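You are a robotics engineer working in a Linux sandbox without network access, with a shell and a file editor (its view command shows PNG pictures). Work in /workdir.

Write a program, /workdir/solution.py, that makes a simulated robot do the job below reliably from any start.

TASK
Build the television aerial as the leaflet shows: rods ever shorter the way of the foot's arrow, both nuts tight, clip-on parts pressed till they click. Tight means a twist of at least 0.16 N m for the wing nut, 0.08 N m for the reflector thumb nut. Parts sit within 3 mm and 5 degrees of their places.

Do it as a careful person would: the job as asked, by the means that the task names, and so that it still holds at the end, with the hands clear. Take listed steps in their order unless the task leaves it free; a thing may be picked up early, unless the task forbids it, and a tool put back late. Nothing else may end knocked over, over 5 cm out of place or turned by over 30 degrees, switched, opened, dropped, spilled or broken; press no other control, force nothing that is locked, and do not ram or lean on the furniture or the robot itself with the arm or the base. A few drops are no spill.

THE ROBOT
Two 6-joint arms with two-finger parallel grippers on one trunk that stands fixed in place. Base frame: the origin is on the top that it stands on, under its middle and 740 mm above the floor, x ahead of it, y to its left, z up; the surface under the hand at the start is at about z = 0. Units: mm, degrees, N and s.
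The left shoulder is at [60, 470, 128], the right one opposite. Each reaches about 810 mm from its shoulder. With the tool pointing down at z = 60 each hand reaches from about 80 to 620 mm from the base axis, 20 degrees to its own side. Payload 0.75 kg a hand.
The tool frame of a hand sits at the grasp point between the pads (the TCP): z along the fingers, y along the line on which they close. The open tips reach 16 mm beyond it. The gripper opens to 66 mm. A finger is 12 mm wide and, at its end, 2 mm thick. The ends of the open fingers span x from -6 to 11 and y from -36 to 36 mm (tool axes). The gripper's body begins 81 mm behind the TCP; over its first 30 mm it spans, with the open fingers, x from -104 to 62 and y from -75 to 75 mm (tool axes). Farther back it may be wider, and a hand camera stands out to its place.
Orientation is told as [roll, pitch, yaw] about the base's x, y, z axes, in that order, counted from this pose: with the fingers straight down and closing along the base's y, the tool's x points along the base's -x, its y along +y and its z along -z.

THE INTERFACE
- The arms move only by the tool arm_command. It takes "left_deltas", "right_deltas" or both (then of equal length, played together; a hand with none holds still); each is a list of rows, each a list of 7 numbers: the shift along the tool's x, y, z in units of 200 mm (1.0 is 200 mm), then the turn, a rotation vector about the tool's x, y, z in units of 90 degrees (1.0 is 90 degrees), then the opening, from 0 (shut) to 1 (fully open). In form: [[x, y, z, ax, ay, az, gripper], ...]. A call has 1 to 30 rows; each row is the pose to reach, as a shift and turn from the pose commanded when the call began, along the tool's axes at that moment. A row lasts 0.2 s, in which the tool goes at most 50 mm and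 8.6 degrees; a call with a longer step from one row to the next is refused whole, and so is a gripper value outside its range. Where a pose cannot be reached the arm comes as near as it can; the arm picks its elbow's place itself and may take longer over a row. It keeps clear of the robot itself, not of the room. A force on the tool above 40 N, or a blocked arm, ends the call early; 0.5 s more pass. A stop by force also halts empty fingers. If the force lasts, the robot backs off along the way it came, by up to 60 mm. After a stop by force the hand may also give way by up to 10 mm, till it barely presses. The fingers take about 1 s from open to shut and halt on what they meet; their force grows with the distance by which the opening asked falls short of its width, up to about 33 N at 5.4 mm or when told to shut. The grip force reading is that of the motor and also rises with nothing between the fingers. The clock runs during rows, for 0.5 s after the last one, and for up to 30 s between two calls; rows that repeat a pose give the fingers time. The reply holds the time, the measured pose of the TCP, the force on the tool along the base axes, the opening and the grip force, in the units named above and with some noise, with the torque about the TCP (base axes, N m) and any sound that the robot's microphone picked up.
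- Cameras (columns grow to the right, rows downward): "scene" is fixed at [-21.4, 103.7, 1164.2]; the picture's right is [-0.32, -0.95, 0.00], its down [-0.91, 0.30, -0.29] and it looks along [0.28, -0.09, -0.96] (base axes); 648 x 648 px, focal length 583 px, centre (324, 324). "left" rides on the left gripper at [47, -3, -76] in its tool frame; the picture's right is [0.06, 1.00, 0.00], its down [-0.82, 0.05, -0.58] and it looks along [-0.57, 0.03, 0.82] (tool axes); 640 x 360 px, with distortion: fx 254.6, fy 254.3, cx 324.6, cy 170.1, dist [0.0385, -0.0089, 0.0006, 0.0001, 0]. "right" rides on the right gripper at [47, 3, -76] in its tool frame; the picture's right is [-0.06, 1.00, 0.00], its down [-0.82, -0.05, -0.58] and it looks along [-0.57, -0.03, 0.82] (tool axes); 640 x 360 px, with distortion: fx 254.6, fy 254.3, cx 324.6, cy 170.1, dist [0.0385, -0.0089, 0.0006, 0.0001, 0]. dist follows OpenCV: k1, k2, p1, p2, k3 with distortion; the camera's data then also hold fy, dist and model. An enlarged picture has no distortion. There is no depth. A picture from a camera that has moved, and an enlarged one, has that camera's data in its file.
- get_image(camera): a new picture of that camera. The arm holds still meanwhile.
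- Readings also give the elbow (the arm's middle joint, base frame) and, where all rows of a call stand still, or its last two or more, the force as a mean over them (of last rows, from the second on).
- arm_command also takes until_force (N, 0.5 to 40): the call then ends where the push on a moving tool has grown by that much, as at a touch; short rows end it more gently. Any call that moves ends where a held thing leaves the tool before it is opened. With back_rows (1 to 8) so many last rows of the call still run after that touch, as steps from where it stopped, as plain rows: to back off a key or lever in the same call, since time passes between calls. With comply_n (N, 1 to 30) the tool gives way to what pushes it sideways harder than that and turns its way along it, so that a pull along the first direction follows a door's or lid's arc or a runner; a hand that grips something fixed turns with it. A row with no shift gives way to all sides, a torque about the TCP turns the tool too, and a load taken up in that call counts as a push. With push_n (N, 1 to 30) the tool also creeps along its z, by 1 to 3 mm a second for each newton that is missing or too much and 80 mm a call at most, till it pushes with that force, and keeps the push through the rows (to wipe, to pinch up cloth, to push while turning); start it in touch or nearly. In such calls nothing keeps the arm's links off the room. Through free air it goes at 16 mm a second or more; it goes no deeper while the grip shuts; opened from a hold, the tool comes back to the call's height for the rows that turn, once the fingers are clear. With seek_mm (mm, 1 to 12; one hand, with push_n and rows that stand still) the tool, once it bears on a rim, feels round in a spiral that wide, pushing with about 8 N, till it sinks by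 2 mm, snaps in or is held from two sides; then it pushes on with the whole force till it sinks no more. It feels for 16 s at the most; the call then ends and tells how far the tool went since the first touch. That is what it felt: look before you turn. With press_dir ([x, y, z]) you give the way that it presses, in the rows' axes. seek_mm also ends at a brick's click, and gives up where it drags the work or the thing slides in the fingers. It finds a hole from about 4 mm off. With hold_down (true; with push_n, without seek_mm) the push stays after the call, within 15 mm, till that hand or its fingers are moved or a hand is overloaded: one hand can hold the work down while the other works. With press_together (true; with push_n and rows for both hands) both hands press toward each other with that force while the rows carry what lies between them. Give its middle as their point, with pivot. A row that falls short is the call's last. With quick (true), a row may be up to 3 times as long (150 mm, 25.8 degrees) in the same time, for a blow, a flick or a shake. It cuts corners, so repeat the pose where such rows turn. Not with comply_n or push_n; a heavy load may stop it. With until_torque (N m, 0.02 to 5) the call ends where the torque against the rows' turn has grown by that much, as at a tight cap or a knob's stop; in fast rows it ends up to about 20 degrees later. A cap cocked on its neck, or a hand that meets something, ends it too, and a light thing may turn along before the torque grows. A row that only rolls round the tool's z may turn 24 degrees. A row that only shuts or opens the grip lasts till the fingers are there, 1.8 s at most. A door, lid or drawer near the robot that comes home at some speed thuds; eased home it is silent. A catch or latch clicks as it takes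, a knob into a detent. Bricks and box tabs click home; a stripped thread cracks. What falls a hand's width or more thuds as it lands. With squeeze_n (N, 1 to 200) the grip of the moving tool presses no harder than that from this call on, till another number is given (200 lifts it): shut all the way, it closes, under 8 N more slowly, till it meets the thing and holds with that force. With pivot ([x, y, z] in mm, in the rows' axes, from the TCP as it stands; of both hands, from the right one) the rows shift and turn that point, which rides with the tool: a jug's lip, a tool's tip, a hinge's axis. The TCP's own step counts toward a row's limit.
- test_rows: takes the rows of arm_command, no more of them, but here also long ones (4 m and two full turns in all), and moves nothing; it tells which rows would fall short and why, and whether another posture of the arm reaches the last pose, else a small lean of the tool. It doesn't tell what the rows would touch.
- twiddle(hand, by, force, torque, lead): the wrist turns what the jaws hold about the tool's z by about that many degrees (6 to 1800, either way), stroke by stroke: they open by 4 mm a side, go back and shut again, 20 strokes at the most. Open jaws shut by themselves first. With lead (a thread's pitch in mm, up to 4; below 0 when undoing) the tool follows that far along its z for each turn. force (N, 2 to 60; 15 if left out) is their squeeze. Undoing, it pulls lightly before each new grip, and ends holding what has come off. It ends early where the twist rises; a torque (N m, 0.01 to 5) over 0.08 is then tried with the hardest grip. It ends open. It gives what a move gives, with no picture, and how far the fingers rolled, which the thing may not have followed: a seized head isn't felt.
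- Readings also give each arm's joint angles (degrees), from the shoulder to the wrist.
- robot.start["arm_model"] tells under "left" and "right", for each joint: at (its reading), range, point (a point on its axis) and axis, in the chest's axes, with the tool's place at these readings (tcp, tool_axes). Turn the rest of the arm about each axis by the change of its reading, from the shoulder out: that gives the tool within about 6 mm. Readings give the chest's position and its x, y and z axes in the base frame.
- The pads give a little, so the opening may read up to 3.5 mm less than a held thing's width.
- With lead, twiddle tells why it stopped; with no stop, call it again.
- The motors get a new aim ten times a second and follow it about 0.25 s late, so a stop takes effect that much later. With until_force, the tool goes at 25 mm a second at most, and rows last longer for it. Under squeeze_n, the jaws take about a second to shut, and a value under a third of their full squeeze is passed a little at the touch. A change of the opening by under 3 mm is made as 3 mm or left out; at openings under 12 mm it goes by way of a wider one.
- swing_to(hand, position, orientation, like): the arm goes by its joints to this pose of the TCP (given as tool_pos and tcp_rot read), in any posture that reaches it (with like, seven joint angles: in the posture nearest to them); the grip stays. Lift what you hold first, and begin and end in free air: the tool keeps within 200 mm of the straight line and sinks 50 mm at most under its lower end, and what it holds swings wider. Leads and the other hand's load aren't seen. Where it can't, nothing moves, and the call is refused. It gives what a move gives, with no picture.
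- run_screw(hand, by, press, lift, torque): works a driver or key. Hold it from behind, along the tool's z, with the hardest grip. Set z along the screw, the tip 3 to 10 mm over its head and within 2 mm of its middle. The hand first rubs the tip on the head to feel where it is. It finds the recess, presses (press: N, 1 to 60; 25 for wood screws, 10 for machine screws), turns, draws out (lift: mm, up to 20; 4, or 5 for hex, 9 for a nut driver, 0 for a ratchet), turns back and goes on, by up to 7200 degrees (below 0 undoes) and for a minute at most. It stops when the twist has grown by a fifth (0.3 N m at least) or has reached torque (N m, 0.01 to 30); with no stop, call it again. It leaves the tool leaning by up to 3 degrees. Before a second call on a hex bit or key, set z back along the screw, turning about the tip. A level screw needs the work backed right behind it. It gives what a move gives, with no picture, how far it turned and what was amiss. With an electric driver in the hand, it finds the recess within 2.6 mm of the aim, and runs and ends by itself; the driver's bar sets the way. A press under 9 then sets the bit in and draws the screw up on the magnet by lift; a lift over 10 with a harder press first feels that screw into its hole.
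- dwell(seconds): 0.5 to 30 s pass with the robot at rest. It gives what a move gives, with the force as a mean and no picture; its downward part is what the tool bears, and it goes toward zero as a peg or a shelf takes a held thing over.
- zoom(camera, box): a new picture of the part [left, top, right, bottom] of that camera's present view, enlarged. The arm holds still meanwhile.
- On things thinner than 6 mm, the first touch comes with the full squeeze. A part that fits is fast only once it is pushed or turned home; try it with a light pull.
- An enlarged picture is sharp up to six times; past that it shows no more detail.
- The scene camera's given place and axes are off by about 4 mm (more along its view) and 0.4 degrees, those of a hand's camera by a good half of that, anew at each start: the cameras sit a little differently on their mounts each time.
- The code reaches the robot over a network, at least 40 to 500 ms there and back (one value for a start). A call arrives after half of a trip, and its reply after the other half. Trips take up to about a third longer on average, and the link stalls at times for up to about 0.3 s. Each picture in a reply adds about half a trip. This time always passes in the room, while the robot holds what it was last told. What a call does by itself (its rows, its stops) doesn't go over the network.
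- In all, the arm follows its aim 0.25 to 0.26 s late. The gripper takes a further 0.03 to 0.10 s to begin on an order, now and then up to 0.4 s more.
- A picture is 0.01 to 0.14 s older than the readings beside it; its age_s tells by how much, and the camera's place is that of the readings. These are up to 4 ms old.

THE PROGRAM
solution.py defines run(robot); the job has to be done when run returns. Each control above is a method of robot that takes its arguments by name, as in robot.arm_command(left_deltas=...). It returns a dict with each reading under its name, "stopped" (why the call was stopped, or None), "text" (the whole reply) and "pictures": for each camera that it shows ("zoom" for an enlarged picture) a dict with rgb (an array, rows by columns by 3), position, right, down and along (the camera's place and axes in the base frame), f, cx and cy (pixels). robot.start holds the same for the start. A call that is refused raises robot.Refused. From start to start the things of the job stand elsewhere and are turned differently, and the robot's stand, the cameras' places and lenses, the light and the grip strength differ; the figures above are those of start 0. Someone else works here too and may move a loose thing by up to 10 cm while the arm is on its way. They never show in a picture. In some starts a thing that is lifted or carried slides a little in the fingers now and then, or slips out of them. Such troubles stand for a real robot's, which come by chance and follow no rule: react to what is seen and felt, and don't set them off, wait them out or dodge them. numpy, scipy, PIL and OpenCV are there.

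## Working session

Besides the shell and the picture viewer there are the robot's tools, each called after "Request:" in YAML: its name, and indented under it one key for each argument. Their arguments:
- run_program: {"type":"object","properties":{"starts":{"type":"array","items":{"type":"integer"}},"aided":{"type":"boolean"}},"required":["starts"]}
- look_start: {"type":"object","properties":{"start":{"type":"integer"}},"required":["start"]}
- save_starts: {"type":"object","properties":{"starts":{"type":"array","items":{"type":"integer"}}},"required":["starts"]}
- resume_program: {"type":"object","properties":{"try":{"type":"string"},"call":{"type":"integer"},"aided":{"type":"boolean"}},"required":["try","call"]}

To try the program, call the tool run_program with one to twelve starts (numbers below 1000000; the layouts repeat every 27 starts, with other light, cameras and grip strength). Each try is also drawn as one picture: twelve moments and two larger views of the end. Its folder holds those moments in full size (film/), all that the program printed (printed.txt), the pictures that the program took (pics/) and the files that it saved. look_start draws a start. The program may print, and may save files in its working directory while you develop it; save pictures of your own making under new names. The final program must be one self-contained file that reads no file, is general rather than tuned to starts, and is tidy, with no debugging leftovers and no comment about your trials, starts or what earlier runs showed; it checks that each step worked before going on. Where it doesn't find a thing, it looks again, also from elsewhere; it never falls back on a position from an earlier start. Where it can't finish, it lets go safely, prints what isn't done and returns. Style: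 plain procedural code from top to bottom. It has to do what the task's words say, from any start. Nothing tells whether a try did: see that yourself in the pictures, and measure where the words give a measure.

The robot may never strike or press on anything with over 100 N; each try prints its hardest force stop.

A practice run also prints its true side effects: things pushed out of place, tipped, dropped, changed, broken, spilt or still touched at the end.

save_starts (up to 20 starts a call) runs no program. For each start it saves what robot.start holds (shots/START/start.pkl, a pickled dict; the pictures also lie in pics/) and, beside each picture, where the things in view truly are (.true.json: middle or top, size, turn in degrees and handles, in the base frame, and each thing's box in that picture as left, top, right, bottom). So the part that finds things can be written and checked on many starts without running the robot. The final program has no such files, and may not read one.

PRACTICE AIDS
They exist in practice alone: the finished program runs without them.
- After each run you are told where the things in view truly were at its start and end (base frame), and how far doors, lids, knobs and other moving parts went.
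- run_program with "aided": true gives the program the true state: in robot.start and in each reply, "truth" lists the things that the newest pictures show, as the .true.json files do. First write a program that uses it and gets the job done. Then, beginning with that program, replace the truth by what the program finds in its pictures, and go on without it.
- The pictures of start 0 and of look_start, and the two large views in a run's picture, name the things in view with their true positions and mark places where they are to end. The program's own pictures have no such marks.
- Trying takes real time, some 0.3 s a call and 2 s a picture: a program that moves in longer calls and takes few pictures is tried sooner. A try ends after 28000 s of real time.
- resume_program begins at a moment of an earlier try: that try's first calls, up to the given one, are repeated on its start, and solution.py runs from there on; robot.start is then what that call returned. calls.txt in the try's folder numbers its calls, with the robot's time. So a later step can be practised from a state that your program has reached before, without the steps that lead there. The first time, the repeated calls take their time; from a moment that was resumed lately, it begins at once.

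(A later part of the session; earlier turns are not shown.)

View /workdir/pics/m0.png

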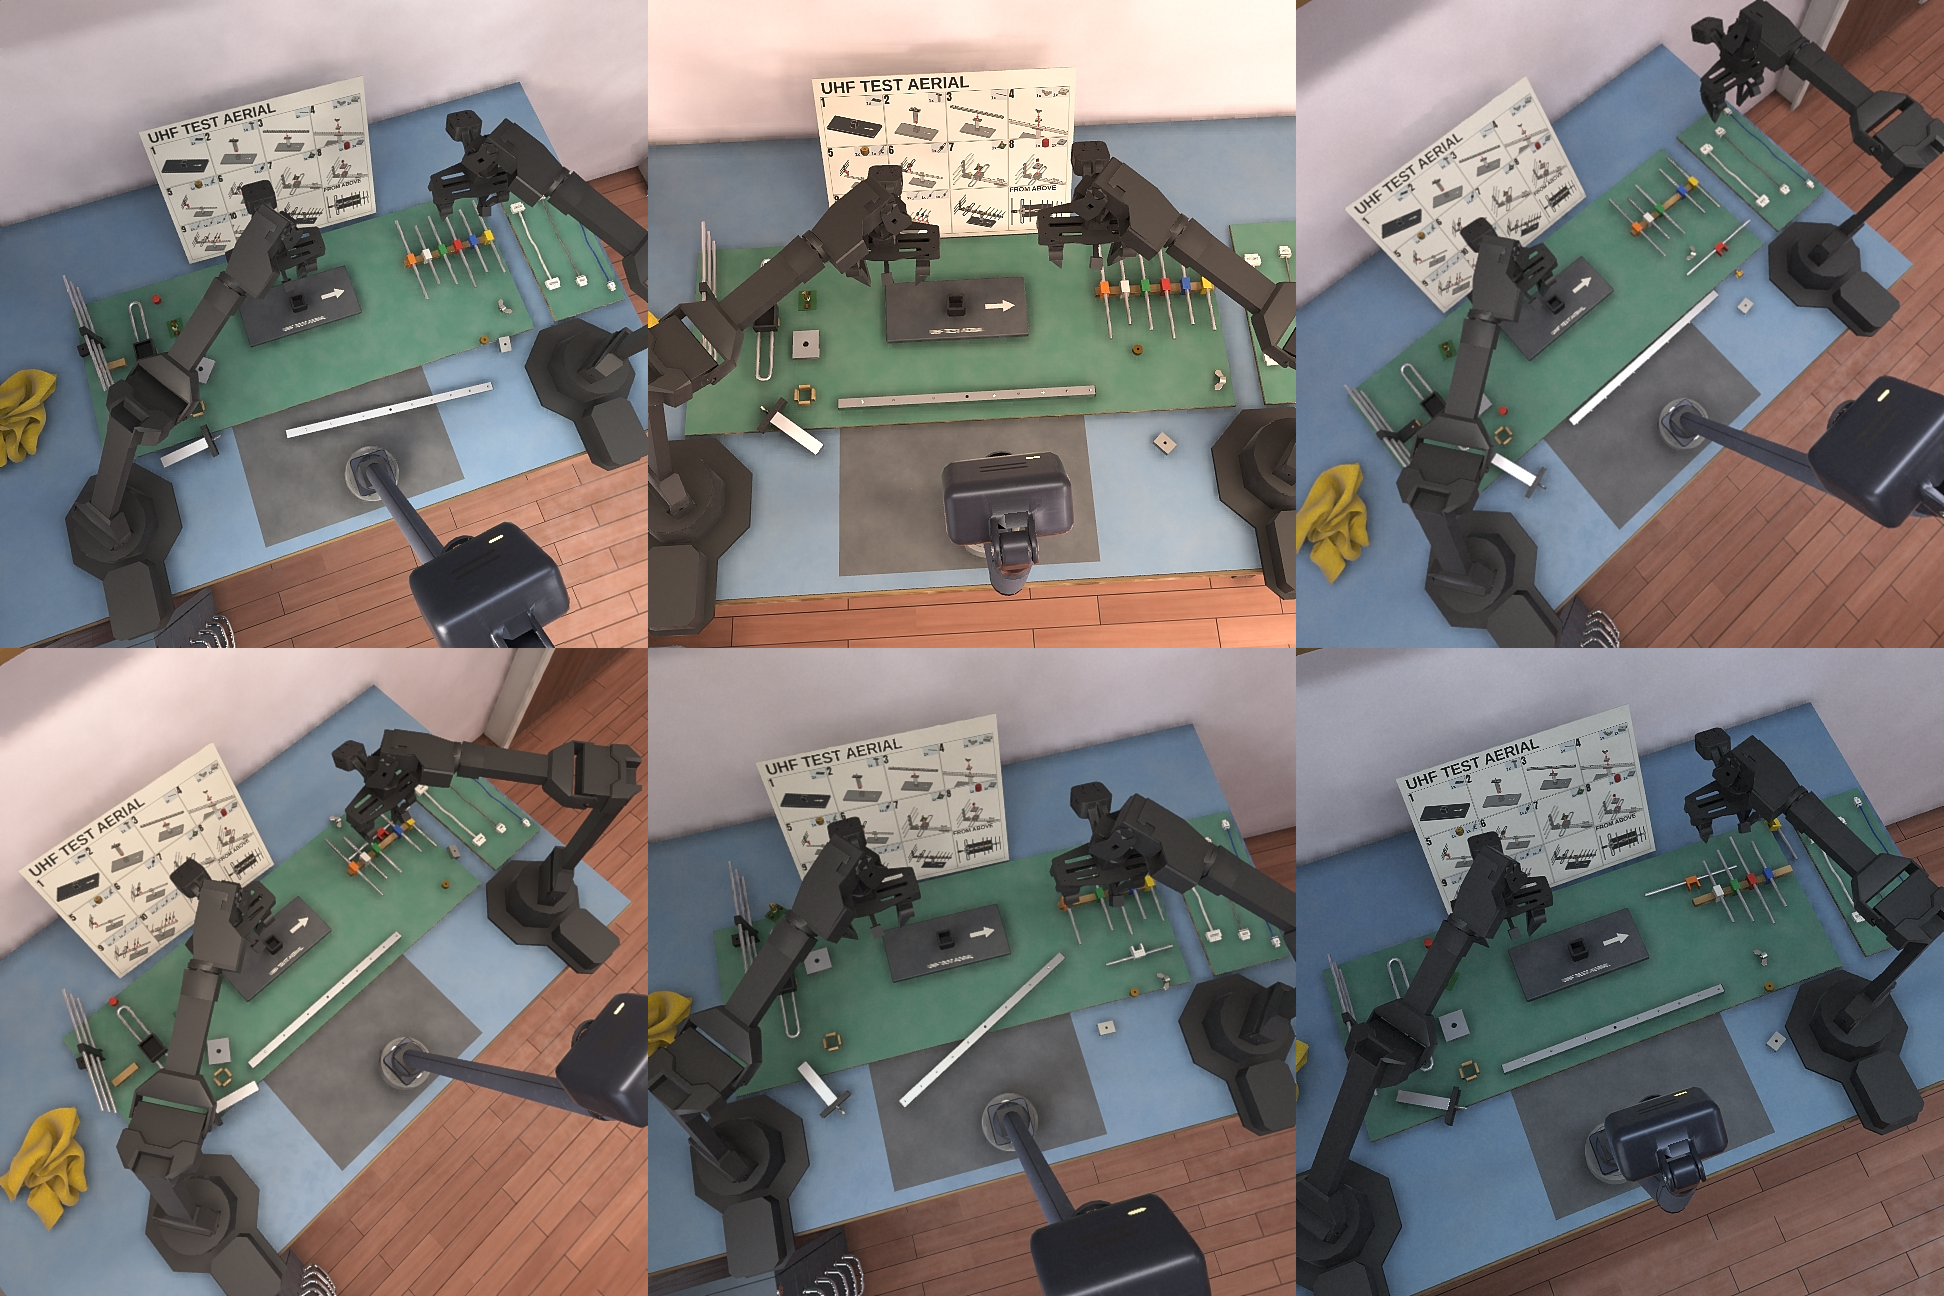

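```bash
cd /workdir; cat > solution.py <<'E'
import numpy as np
from PIL import Image
def run(robot):
    r=robot.swing_to(hand='left',position=[250,560,330],orientation=[0,0,0])
    print(r['text'])
    r=robot.swing_to(hand='right',position=[250,-560,330],orientation=[0,0,0])
    print(r['text'])
    r=robot.get_image(camera='scene')
    print(r.keys(), r['text'])
    for j in range(2):
      for i in range(3):
        x=160+i*90; y=65+j*80
        r=robot.zoom(camera='scene',box=[x,y,x+100,y+100])
    print({k:v for k,v in r['pictures']['zoom'].items() if k!='rgb'}, r['pictures']['zoom']['rgb'].shape)
    for b in ([30,210,200,380],[80,350,230,500],[220,250,400,430],[430,230,600,400],[180,340,460,480]):
        robot.zoom(camera='scene',box=b)
E
```

```text
(no output)
```

Request:
run_program:
  starts: [1]

```text
start 1: the program ran to its end; ended at 8 s after 14 calls; force stops 0; side effects: none; picture: runs/002_start1/film.png
truly, at the start (base frame, mm): aerial boom middle [205.0, 20.0, 20.0], turned -90.0 degrees; boom clamp middle [113.0, -293.0, 6.0], turned -138.0 degrees; reflector grid middle [388.0, 418.0, 58.0], turned -86.0 degrees; balun board middle [400.0, 285.0, 24.0], turned -90.0 degrees; aerial mast middle [168.0, 307.0, 18.0], turned 142.0 degrees; wing nut middle [213.0, -397.0, 15.0], turned 169.0 degrees; red aerial rod middle [385.0, -330.0, 21.0], turned -90.0 degrees; orange aerial rod middle [385.0, -225.0, 21.0], turned -90.0 degrees; yellow aerial rod middle [385.0, -400.0, 21.0], turned -90.0 degrees; green aerial rod middle [385.0, -295.0, 21.0], turned -90.0 degrees; blue aerial rod middle [385.0, -365.0, 21.0], turned -90.0 degrees; white aerial rod middle [385.0, -260.0, 21.0], turned -90.0 degrees; reflector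 thumb nut middle [273.0, -269.0, 15.0], turned 37.0 degrees; dipole loop middle [360.0, 350.0, 26.0], turned -90.0 degrees; grey dipole lid middle [315.0, 285.0, 13.0], turned -90.0 degrees; aerial foot middle [365.0, 30.0, 28.0], turned -90.0 degrees
truly, at the end (base frame, mm): aerial boom middle [205.0, 20.0, 20.0], turned -90.0 degrees; boom clamp middle [113.0, -293.0, 6.0], turned -138.0 degrees; reflector grid middle [388.0, 418.0, 58.0], turned -86.0 degrees; balun board middle [400.0, 285.0, 24.0], turned -90.0 degrees; aerial mast middle [168.0, 307.0, 18.0], turned 142.0 degrees; wing nut middle [213.0, -397.0, 15.0], turned 169.0 degrees; red aerial rod middle [385.0, -330.0, 21.0], turned -90.0 degrees; orange aerial rod middle [385.0, -225.0, 21.0], turned -90.0 degrees; yellow aerial rod middle [385.0, -400.0, 21.0], turned -90.0 degrees; green aerial rod middle [385.0, -295.0, 21.0], turned -90.0 degrees; blue aerial rod middle [385.0, -365.0, 21.0], turned -90.0 degrees; white aerial rod middle [385.0, -260.0, 21.0], turned -90.0 degrees; reflector thumb nut middle [273.0, -269.0, 15.0], turned 37.0 degrees; dipole loop middle [360.0, 350.0, 26.0], turned -90.0 degrees; grey dipole lid middle [315.0, 285.0, 13.0], turned -90.0 degrees; red dust cap middle [508.0, 296.0, 17.0], turned -93.0 degrees
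clock: 2.3
left_tool_pos: [253.6, 560.6, 327.3]
left_tcp_rot: [-0.4, 0.6, -0.2]
left_wrist_force: [2.5, 0.0, 2.0]
left_ft_torque: [0.04, -0.11, -0.01]
left_grip_width: 66.1
left_gripper_force: 0.0
left_joint angles: [-25.2, -23.8, 0.0, 94.2, 0.1, 110.3, -25.4]
left_elbow: [0.1, 442.0, 426.9]
right_tool_pos: [314.0, -160.9, 283.6]
right_tcp_rot: [-0.6, 0.5, 0.2]
right_wrist_force: [0.0, -0.2, -0.7]
right_ft_torque: [-0.03, -0.05, -0.02]
right_grip_width: 66.1
right_gripper_force: 0.1
right_joint angles: [50.6, 10.1, 0.0, 66.2, 0.0, 104.5, 50.4]
right_elbow: [131.2, -383.9, 413.0]
chest position: [0.1, 0.1, 127.9]
chest axes: [[1.0, 0.0001, 0.0], [-0.0001, 1.0, 0.0], [0.0, 0.0, 1.0]]
clock: 4.7
left_tool_pos: [253.1, 560.6, 327.0]
left_tcp_rot: [-0.5, 0.6, -0.2]
left_wrist_force: [2.7, 1.4, 1.9]
left_ft_torque: [0.06, -0.08, -0.02]
left_grip_width: 66.1
left_gripper_force: 0.1
left_joint angles: [-25.2, -23.8, 0.0, 94.3, 0.1, 110.3, -25.4]
left_elbow: [0.1, 442.0, 426.9]
right_tool_pos: [252.9, -561.0, 327.6]
right_tcp_rot: [0.3, 0.5, 0.0]
right_wrist_force: [3.1, -0.3, 2.7]
right_ft_torque: [-0.03, -0.09, -0.03]
right_grip_width: 66.1
right_gripper_force: 0.0
right_joint angles: [-25.3, -23.9, 0.0, 94.3, 0.1, 110.3, -25.3]
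right_elbow: [-0.9, -441.1, 426.0]
chest position: [0.1, 0.1, 127.9]
chest axes: [[1.0, 0.0, 0.0], [0.0, 1.0, 0.0], [0.0, 0.0, 1.0]]
dict_keys(['stopped', 'text', 'taken', 'pictures']) taken
{'position': array([-271.6,   38.8, 1396.3]), 'right': array([-0.0502, -0.9987,  0.    ]), 'down': array([-0.9107,  0.0457, -0.4106]), 'along': array([ 0.4101, -0.0206, -0.9118]), 'f': 5768.4, 'cx': -103.7, 'cy': 1159.9, 'age_s': 0.081} (648, 648, 3)
```

```bash
cd /workdir; ls runs/002_start1 runs/002_start1/*/; cat runs/002_start1/calls.txt; python3 -c "
from PIL import Image
import glob
fs=sorted(glob.glob('runs/002_start1/pics/*zoom*.png'));print(fs)
W=Image.new('RGB',(648*3,648*2))
for i in range(6): W.paste(Image.open(fs[i]),((i%3)*648,(i//3)*648))
W.save('pics/m0.png')
W=Image.new('RGB',(648*3,648*2))
for i in range(5): W.paste(Image.open(fs[6+i]),((i%3)*648,(i//3)*648))
W.paste(Image.open(sorted(glob.glob('runs/002_start1/pics/*scene*.png'))[-1]),(648*2,648))
W.save('pics/m1.png')
"
```

```text
runs/002_start1:
calls.txt
film
film.png
pics
printed.txt
solution.py

runs/002_start1/film/:
00_0s.png
01_0s.png
02_0s.png
03_5s.png
04_5s.png
05_5s.png
06_5s.png
07_5s.png
08_5s.png
09_8s.png
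10_8s.png
11_8s.png

runs/002_start1/pics/:
000_left.json
000_left.png
000_right.json
000_right.png
000_scene.json
000_scene.png
003_scene.json
003_scene.png
004_zoom.json
004_zoom.png
005_zoom.json
005_zoom.png
006_zoom.json
006_zoom.png
007_zoom.json
007_zoom.png
008_zoom.json
008_zoom.png
009_zoom.json
009_zoom.png
010_zoom.json
010_zoom.png
011_zoom.json
011_zoom.png
012_zoom.json
012_zoom.png
013_zoom.json
013_zoom.png
014_zoom.json
014_zoom.png
1 2.3 s swing_to
2 4.7 s swing_to
3 4.8 s get_image
4 5.1 s zoom
5 5.3 s zoom
6 5.5 s zoom
7 5.8 s zoom
8 6.0 s zoom
9 6.2 s zoom
10 6.5 s zoom
11 6.7 s zoom
12 7.0 s zoom
13 7.2 s zoom
14 7.4 s zoom
['runs/002_start1/pics/004_zoom.png', 'runs/002_start1/pics/005_zoom.png', 'runs/002_start1/pics/006_zoom.png', 'runs/002_start1/pics/007_zoom.png', 'runs/002_start1/pics/008_zoom.png', 'runs/002_start1/pics/009_zoom.png', 'runs/002_start1/pics/010_zoom.png', 'runs/002_start1/pics/011_zoom.png', 'runs/002_start1/pics/012_zoom.png', 'runs/002_start1/pics/013_zoom.png', 'runs/002_start1/pics/014_zoom.png']
```

View /workdir/pics/m0.png

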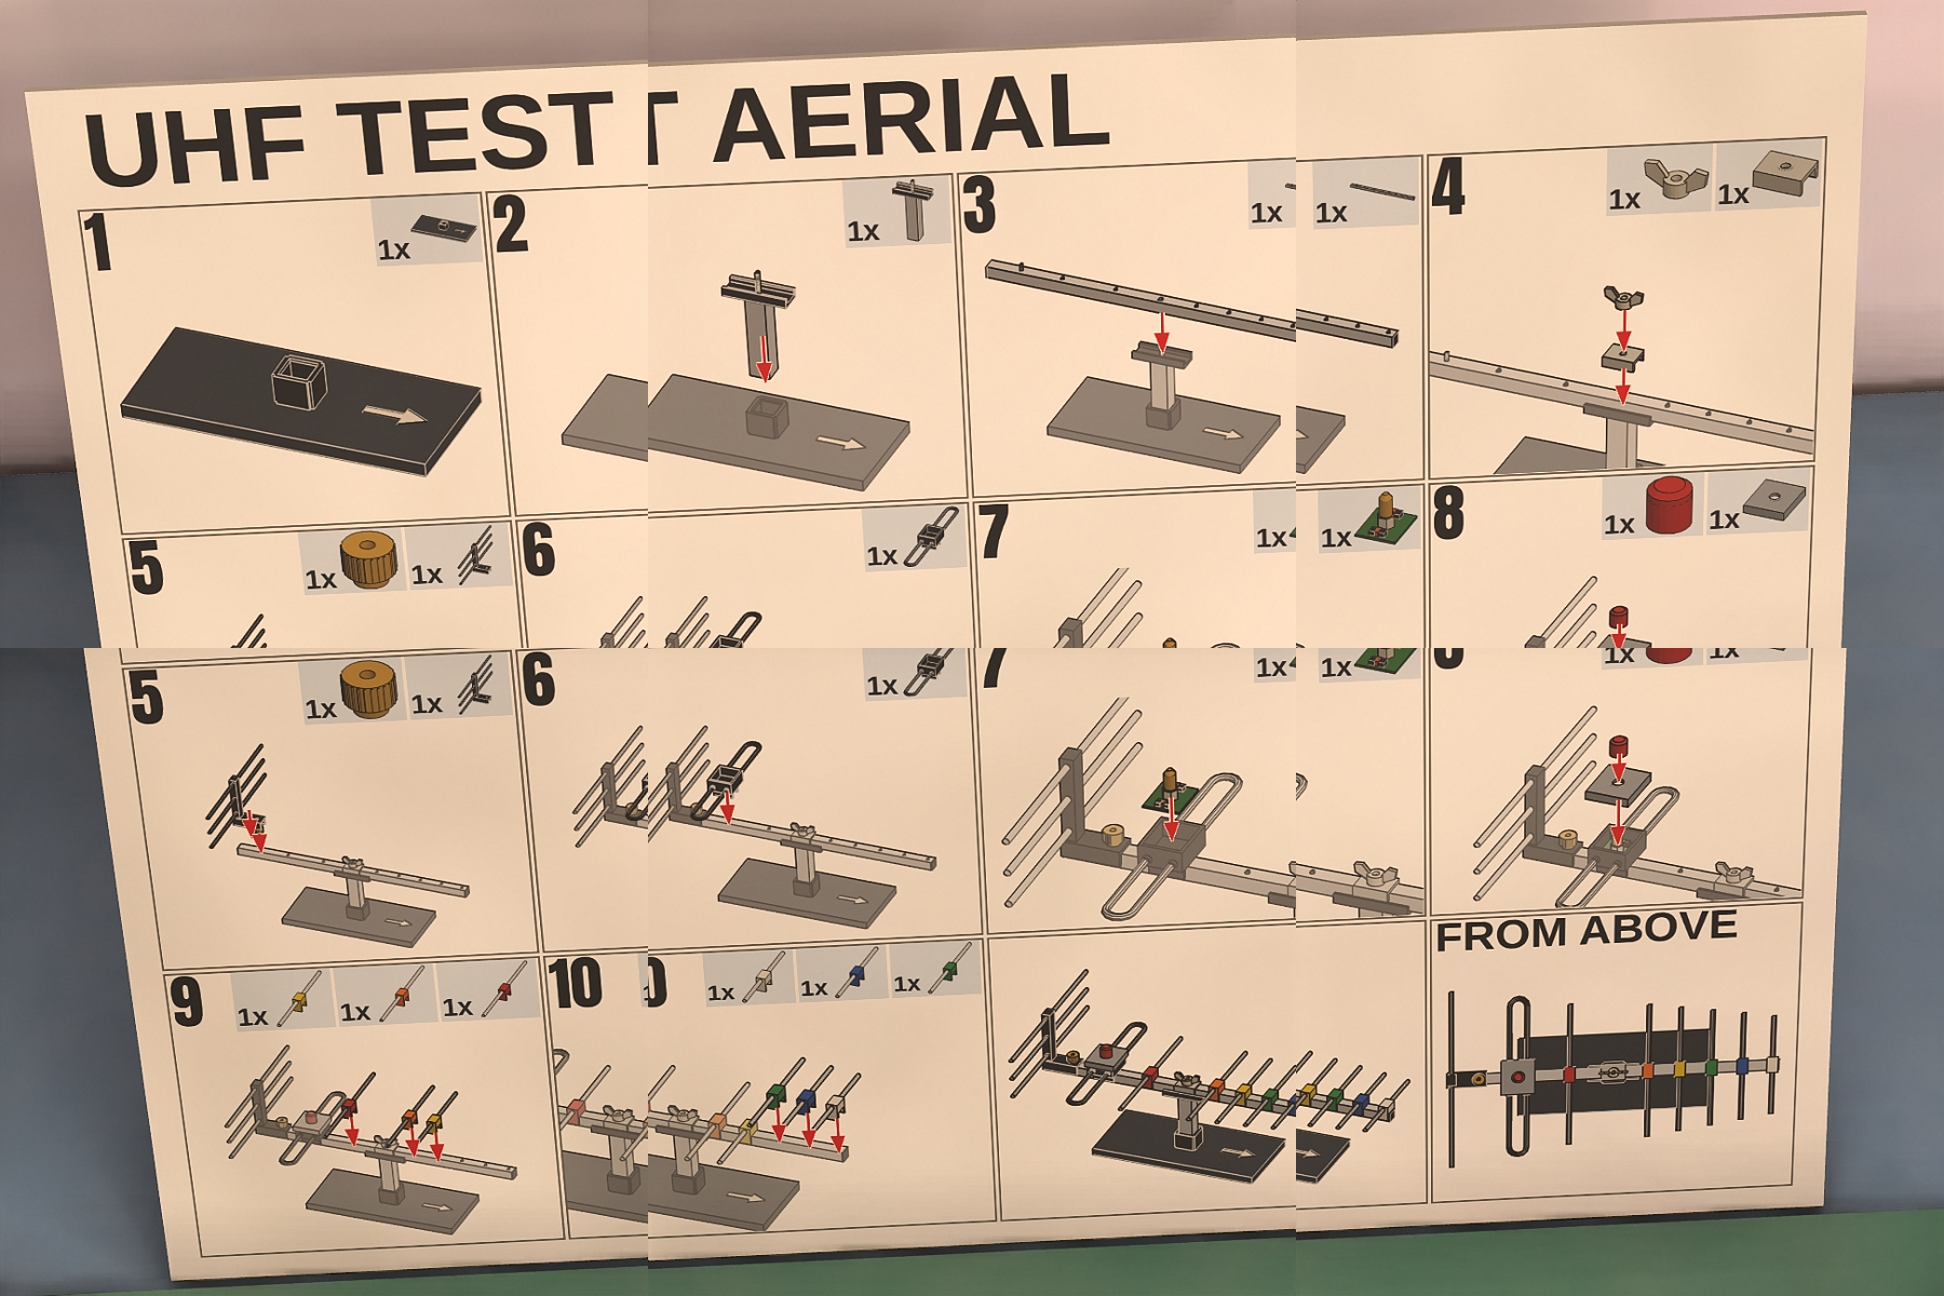

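View /workdir/pics/m1.png

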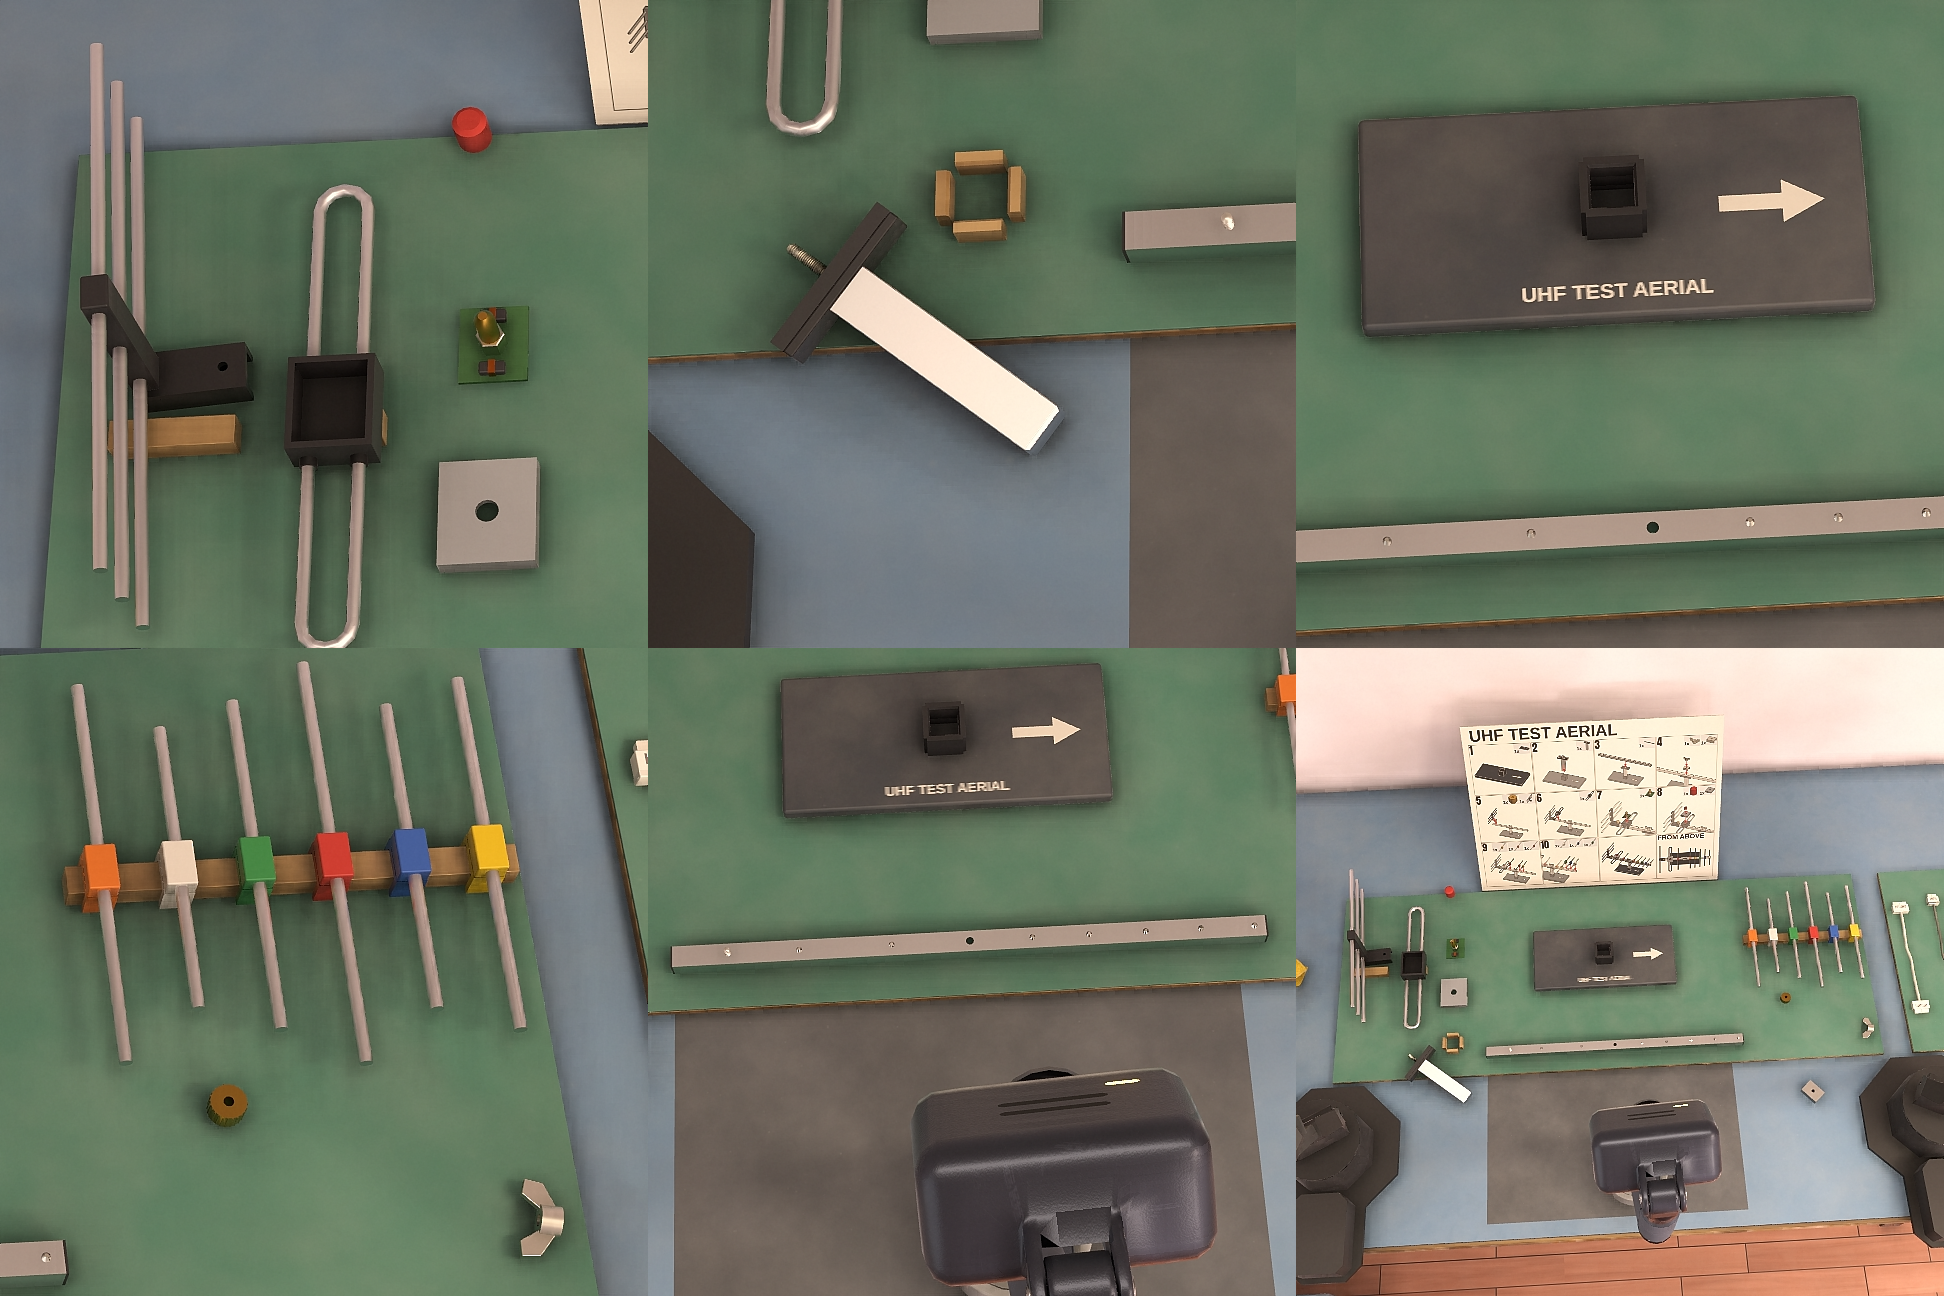

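```bash
cd /workdir; python3 - <<'E'
import json,pickle
from PIL import Image
for i in range(20):
    seen={}
    for c in ('scene','left','right'):
        for t in json.load(open(f'/workdir/shots/{i}/pics/000_{c}.true.json'))['things']:
            seen[t['name']]=t
    s=pickle.load(open(f'shots/{i}/start.pkl','rb'))
    p=s['pictures']['scene']
    print(i,[(n.split()[0],[int(x) for x in t['centre']],int(t['yaw']),t['tilt']) for n,t in seen.items() if 'rod' in n and t['centre'][0]!=385], 'cam',p['position'].round().tolist(),p['f'])
W=Image.new('RGB',(486*4,486*3))
for i in range(12):
    W.paste(Image.open(f'shots/{8+i}/pics/000_scene.png').resize((486,486),Image.LANCZOS),((i%4)*486,(i//4)*486))
W.save('pics/m0.png')
E
```

```text
0 [] cam [-21.0, 104.0, 1164.0] 582.9
1 [] cam [-272.0, 39.0, 1396.0] 890.2
2 [('red', [224, -334, 15], -5, 90)] cam [6.0, 162.0, 1089.0] 523.1
3 [('red', [407, -335, 15], -3, 90)] cam [-1.0, 234.0, 1110.0] 543.6
4 [('white', [252, -334, 15], 177, 90)] cam [-18.0, 73.0, 1101.0] 577.1
5 [('orange', [424, -325, 15], -6, 90), ('yellow', [491, -527, 12], -87, 119)] cam [-248.0, 103.0, 1452.0] 848.1
6 [('red', [255, -463, 15], 172, 90)] cam [82.0, 68.0, 1107.0] 576.7
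7 [('red', [356, -427, 15], -5, 90)] cam [-24.0, -88.0, 1093.0] 660.8
8 [('yellow', [353, -405, 15], -106, 90), ('blue', [163, -257, 13], -173, 121)] cam [-5.0, 20.0, 1123.0] 530.9
9 [('yellow', [429, -536, 13], -97, 180)] cam [-525.0, -1091.0, 1411.0] 890.2
10 [] cam [-31.0, -206.0, 1104.0] 585.7
11 [('white', [249, -459, 15], 81, 90)] cam [-48.0, -74.0, 1215.0] 459.4
12 [] cam [38.0, 38.0, 1103.0] 565.1
13 [('red', [191, -283, 15], 83, 90), ('blue', [472, -340, 15], -96, 90)] cam [-271.0, 146.0, 1413.0] 724.4
14 [] cam [-246.0, -1035.0, 936.0] 890.2
15 [] cam [7.0, 160.0, 1125.0] 530.1
16 [('white', [357, -255, 15], 177, 90)] cam [-144.0, 642.0, 1247.0] 858.3
17 [] cam [-6.0, 193.0, 1119.0] 597.4
18 [('white', [410, -356, 15], -2, 90)] cam [-76.0, -59.0, 1090.0] 531.6
19 [('green', [61, -302, 7], -66, 90)] cam [67.0, 60.0, 1178.0] 535.1
```

View /workdir/pics/m0.png

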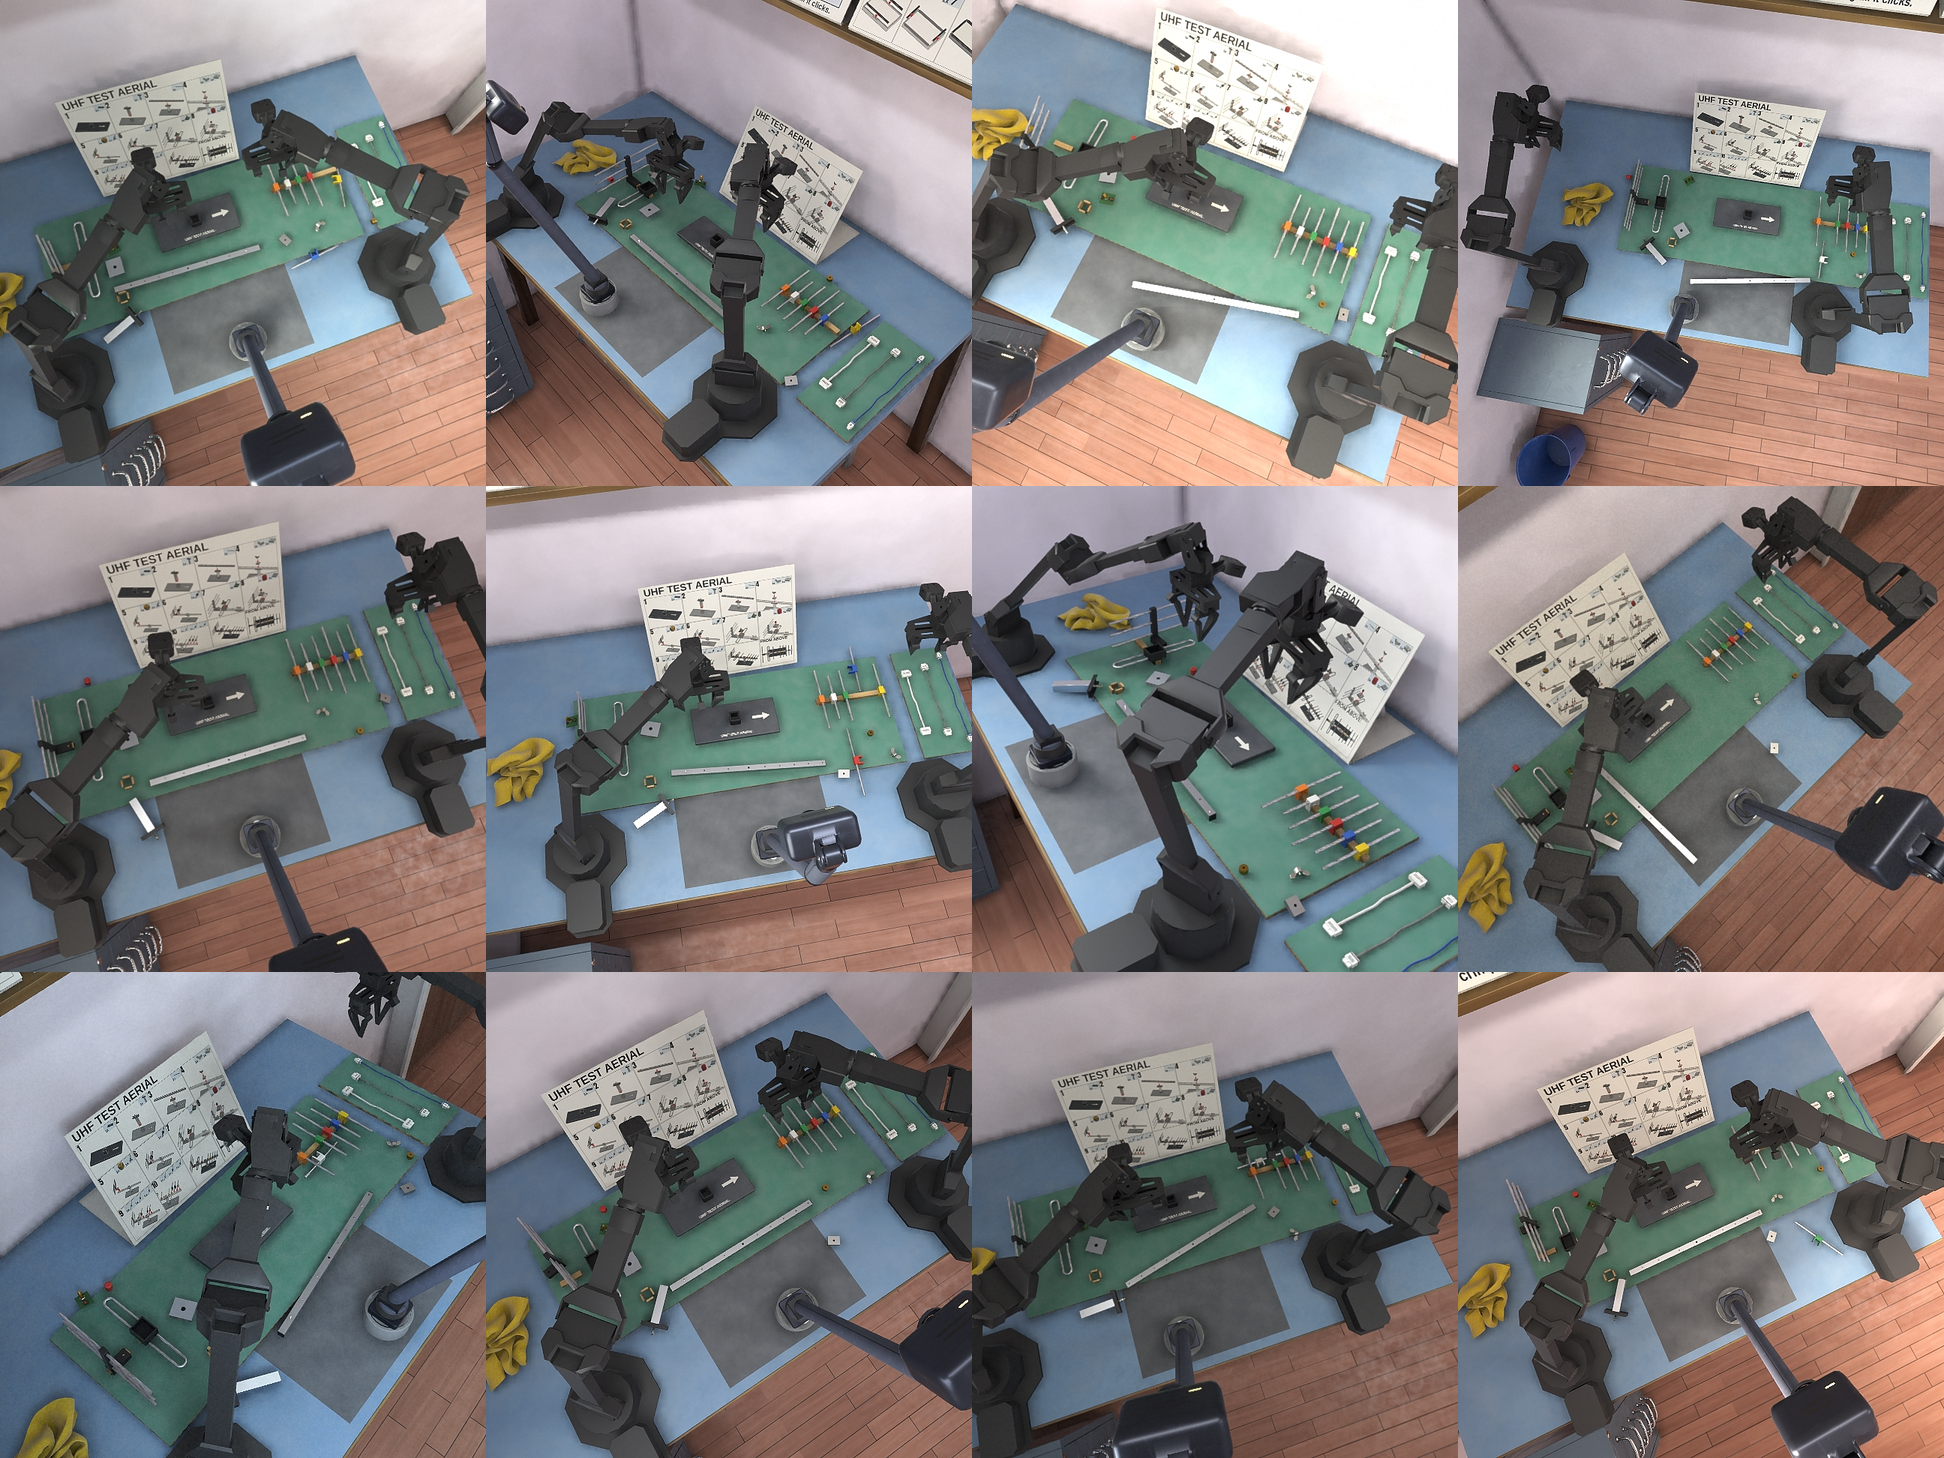

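```bash
mkdir -p /workdir/src /workdir/tools; cd /workdir; cat > src/00_kin.py <<'E'
import itertools
import cv2
import numpy as np
from scipy.spatial.transform import Rotation

# ---------------------------------------------------------------- poses (4 x 4, mm)

EX, EY, EZ = np.eye(3)


def unit(v):
    v = np.asarray(v, float)
    return v / max(np.linalg.norm(v), 1e-12)


def rot(axis, degrees):
    return cv2.Rodrigues(unit(axis) * np.radians(degrees))[0]


def rotvec(R):
    return Rotation.from_matrix(R[:3, :3]).as_rotvec()


def pose(p=(0, 0, 0), R=None):
    T = np.eye(4)
    T[:3, 3] = p
    if R is not None:
        T[:3, :3] = R
    return T


def inv(T):
    return pose(-T[:3, :3].T @ T[:3, 3], T[:3, :3].T)


def apply(T, points):
    return np.asarray(points, float) @ T[:3, :3].T + T[:3, 3]


def shifted(T, v):
    return pose(v) @ T


def frame(p, y, z):
    """The pose at p with this z axis and a y axis as near to y as can be."""
    z = unit(z)
    x = unit(np.cross(y, z))
    return pose(p, np.column_stack([x, np.cross(z, x), z]))


def gap(A, B):
    """Distance (mm) and angle (degrees) between two poses."""
    cosine = (np.trace(A[:3, :3].T @ B[:3, :3]) - 1) / 2
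    return np.linalg.norm(A[:3, 3] - B[:3, 3]), np.degrees(np.arccos(np.clip(cosine, -1, 1)))


def between(A, B, t):
    turn = cv2.Rodrigues(t * rotvec(A[:3, :3].T @ B[:3, :3]))[0]
    return pose(A[:3, 3] + t * (B[:3, 3] - A[:3, 3]), A[:3, :3] @ turn)


# ---------------------------------------------------------------- arm kinematics

HANDS = ("left", "right")
OTHER = {"left": "right", "right": "left"}
SIDE = {"left": -1, "right": 1}
SHOULDER = {"left": np.array([60.0, 470.0, 127.8]), "right": np.array([60.0, -470.0, 127.8])}
UPPER_ARM, FOREARM, WRIST_TO_TCP = np.array([60.0, 0.0, 300.0]), 300.0, 199.8
JOINT_RANGE = np.array([[-175, 175], [-104, 70], [2, 178], [-175, 175], [-105, 126], [-175, 175]], float)
FINGERS_DOWN = np.diag([-1.0, 1.0, -1.0])


def links(hand, q):
    """The frames after each of the six joints, and last the tool's."""
    s = SIDE[hand]
    steps = ((SHOULDER[hand], EZ * s), ((0, 0, 0), EY), (UPPER_ARM, EY), (EZ * FOREARM, EZ * s),
             ((0, 0, 0), EY), ((0, 0, 0), EZ * s))
    T, out = np.eye(4), []
    for (offset, axis), angle in zip(steps, q):
        T = T @ pose(offset, rot(axis, angle))
        out.append(T)
    return out + [T @ pose(EZ * WRIST_TO_TCP)]


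def postures(hand, T, margin=4.0):
    """The elbow-up joint angles that put the tool at T, clear of the joints' ends."""
    s = SIDE[hand]
    w = T[:3, 3] - WRIST_TO_TCP * T[:3, 2] - SHOULDER[hand]
    upper, reach = np.linalg.norm(UPPER_ARM), np.linalg.norm(w)
    if not 120 < reach < upper + FOREARM - 4 or np.hypot(w[0], w[1]) < 60:
        return []
    crank = np.degrees(np.arctan2(UPPER_ARM[0], UPPER_ARM[2]))
    bend = np.degrees(np.arccos((reach ** 2 - upper ** 2 - FOREARM ** 2) / (2 * upper * FOREARM)))
    rise = np.degrees(np.arccos((reach ** 2 + upper ** 2 - FOREARM ** 2) / (2 * upper * reach)))
    azimuth = np.degrees(np.arctan2(w[1], w[0]))
    q2 = np.degrees(np.arctan2(np.hypot(w[0], w[1]), w[2])) - rise - crank
    q3 = bend + crank
    W = (rot(EZ, azimuth) @ rot(EY, q2 + q3)).T @ T[:3, :3]
    out = []
    for flip in (1, -1):
        q5 = flip * np.degrees(np.arccos(np.clip(W[2, 2], -1, 1)))
        q4 = np.degrees(np.arctan2(flip * W[1, 2], flip * W[0, 2]))
        q6 = np.degrees(np.arctan2(flip * W[2, 1], -flip * W[2, 0]))
        q = np.array([s * azimuth, q2, q3, s * q4, q5, s * q6])
        if np.all(q > JOINT_RANGE[:, 0] + margin) and np.all(q < JOINT_RANGE[:, 1] - margin):
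            out.append(q)
    return out


def tool_pose(position, angles):
    return pose(position, Rotation.from_euler("xyz", angles, degrees=True).as_matrix() @ FINGERS_DOWN)


def tool_angles(T):
    return Rotation.from_matrix(T[:3, :3] @ FINGERS_DOWN).as_euler("xyz", degrees=True)

E
cat > /tmp/survey.py <<'E'
import time,os,pickle
def run(robot):
    print(os.cpu_count(), os.getcwd(), os.uname(), time.time())
    log=[]
    def sw(h,T):
        qs=postures(h,T)
        if not qs: print('no ik',h,T[:3,3]); return None
        q=qs[0]; t=time.time()
        try: r=robot.swing_to(hand=h,position=T[:3,3].tolist(),orientation=tool_angles(T).tolist(),like=[q[0],q[1],0,q[2],q[3],q[4],q[5]])
        except robot.Refused as e: print('refused',e); return None
        print(h,q.round(1),r[h+'_joint angles'],r[h+'_wrist_force'],r['stopped'],round(time.time()-t,1))
        return r
    sw('right',tool_pose([250,-560,330],[0,0,0]))
    def view(h,P,yaw,pitch,dist,size):
        R=rot(EZ,yaw)@rot(EY,-pitch)@FINGERS_DOWN
        c=np.array([47,3*SIDE[h],-76.]); a=unit([-0.35,0,0.93])
        T=pose(np.array(P)-R@(c+a*dist),R)
        r=sw(h,T)
        if r is None: return
        t=time.time()
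        g=robot.get_image(camera=h); p=g['pictures'][h]; t1=time.time()
        d=np.array(P)-p['position']; z=d@p['along']; u=p['cx']+p['f']*(d@p['right'])/z; v=p['cy']+p['f']*(d@p['down'])/z
        s=p['f']*size/z/2
        g2=robot.zoom(camera=h,box=[u-s,max(v-s,0),u+s,max(v-s,0)+2*s]); print(' ',g2['pictures']['zoom']['rgb'].shape,g2['pictures']['zoom']['f'],g2['text'],t1-t,time.time()-t1)
        log.append((h,P,{k:v for k,v in r.items() if k!='pictures'},p,g2['pictures']['zoom']))
    for P,size,dist in (((400,285,20),70,150),((315,285,13),80,150),((360,350,26),80,160),((388,418,30),100,190),((168,307,18),150,170),((508,296,17),50,140),((365,30,30),70,160),((205,190,20),80,150)):
        for yaw,pitch in ((0,-15),(0,35),(-90,35),(-45,15)):
            view('left',P,yaw,pitch,dist,size)
    sw('left',tool_pose([250,560,330],[0,0,0]))
    for P,size,dist in (((385,-225,21),60,140),((273,-269,15),50,140),((213,-397,15),60,140),((113,-293,6),60,140),((205,-170,20),70,140)):
        for yaw,pitch in ((0,-15),(0,35),(90,35),(45,15),(130,35)):
            view('right',P,yaw,pitch,dist,size)
    pickle.dump(log,open('survey.pkl','wb'))
    print(time.time())
E
cat src/00_kin.py /tmp/survey.py > solution.py; python3 - <<'E'
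exec(open('/workdir/src/00_kin.py').read())
T=links('left',[54.93,35.36,34.11,0.03,111.52,54.57])[-1];print(T.round(3),tool_angles(T),postures('left',T))
T=links('right',[30.57, 1.54, 85.38, -0.05, 93.92, 30.43])[-1];print(T.round(3),postures('right',T))
E
```

```text
[[-1.00000e+00  7.00000e-03 -1.00000e-02  3.47232e+02]
 [ 6.00000e-03  1.00000e+00  1.40000e-02  6.06860e+01]
 [ 1.00000e-02  1.40000e-02 -1.00000e+00  2.43176e+02]
 [ 0.00000e+00  0.00000e+00  0.00000e+00  1.00000e+00]] [ 0.79041504  0.5967837  -0.36664714] [array([5.4930e+01, 3.5360e+01, 3.4110e+01, 3.0000e-02, 1.1152e+02,
       5.4570e+01])]
[[-1.00000e+00 -2.00000e-03 -1.20000e-02  3.74080e+02]
 [-2.00000e-03  1.00000e+00 -8.00000e-03 -2.84678e+02]
 [ 1.20000e-02 -8.00000e-03 -1.00000e+00  2.42420e+02]
 [ 0.00000e+00  0.00000e+00  0.00000e+00  1.00000e+00]] [array([ 3.057e+01,  1.540e+00,  8.538e+01, -5.000e-02,  9.392e+01,
        3.043e+01])]
```

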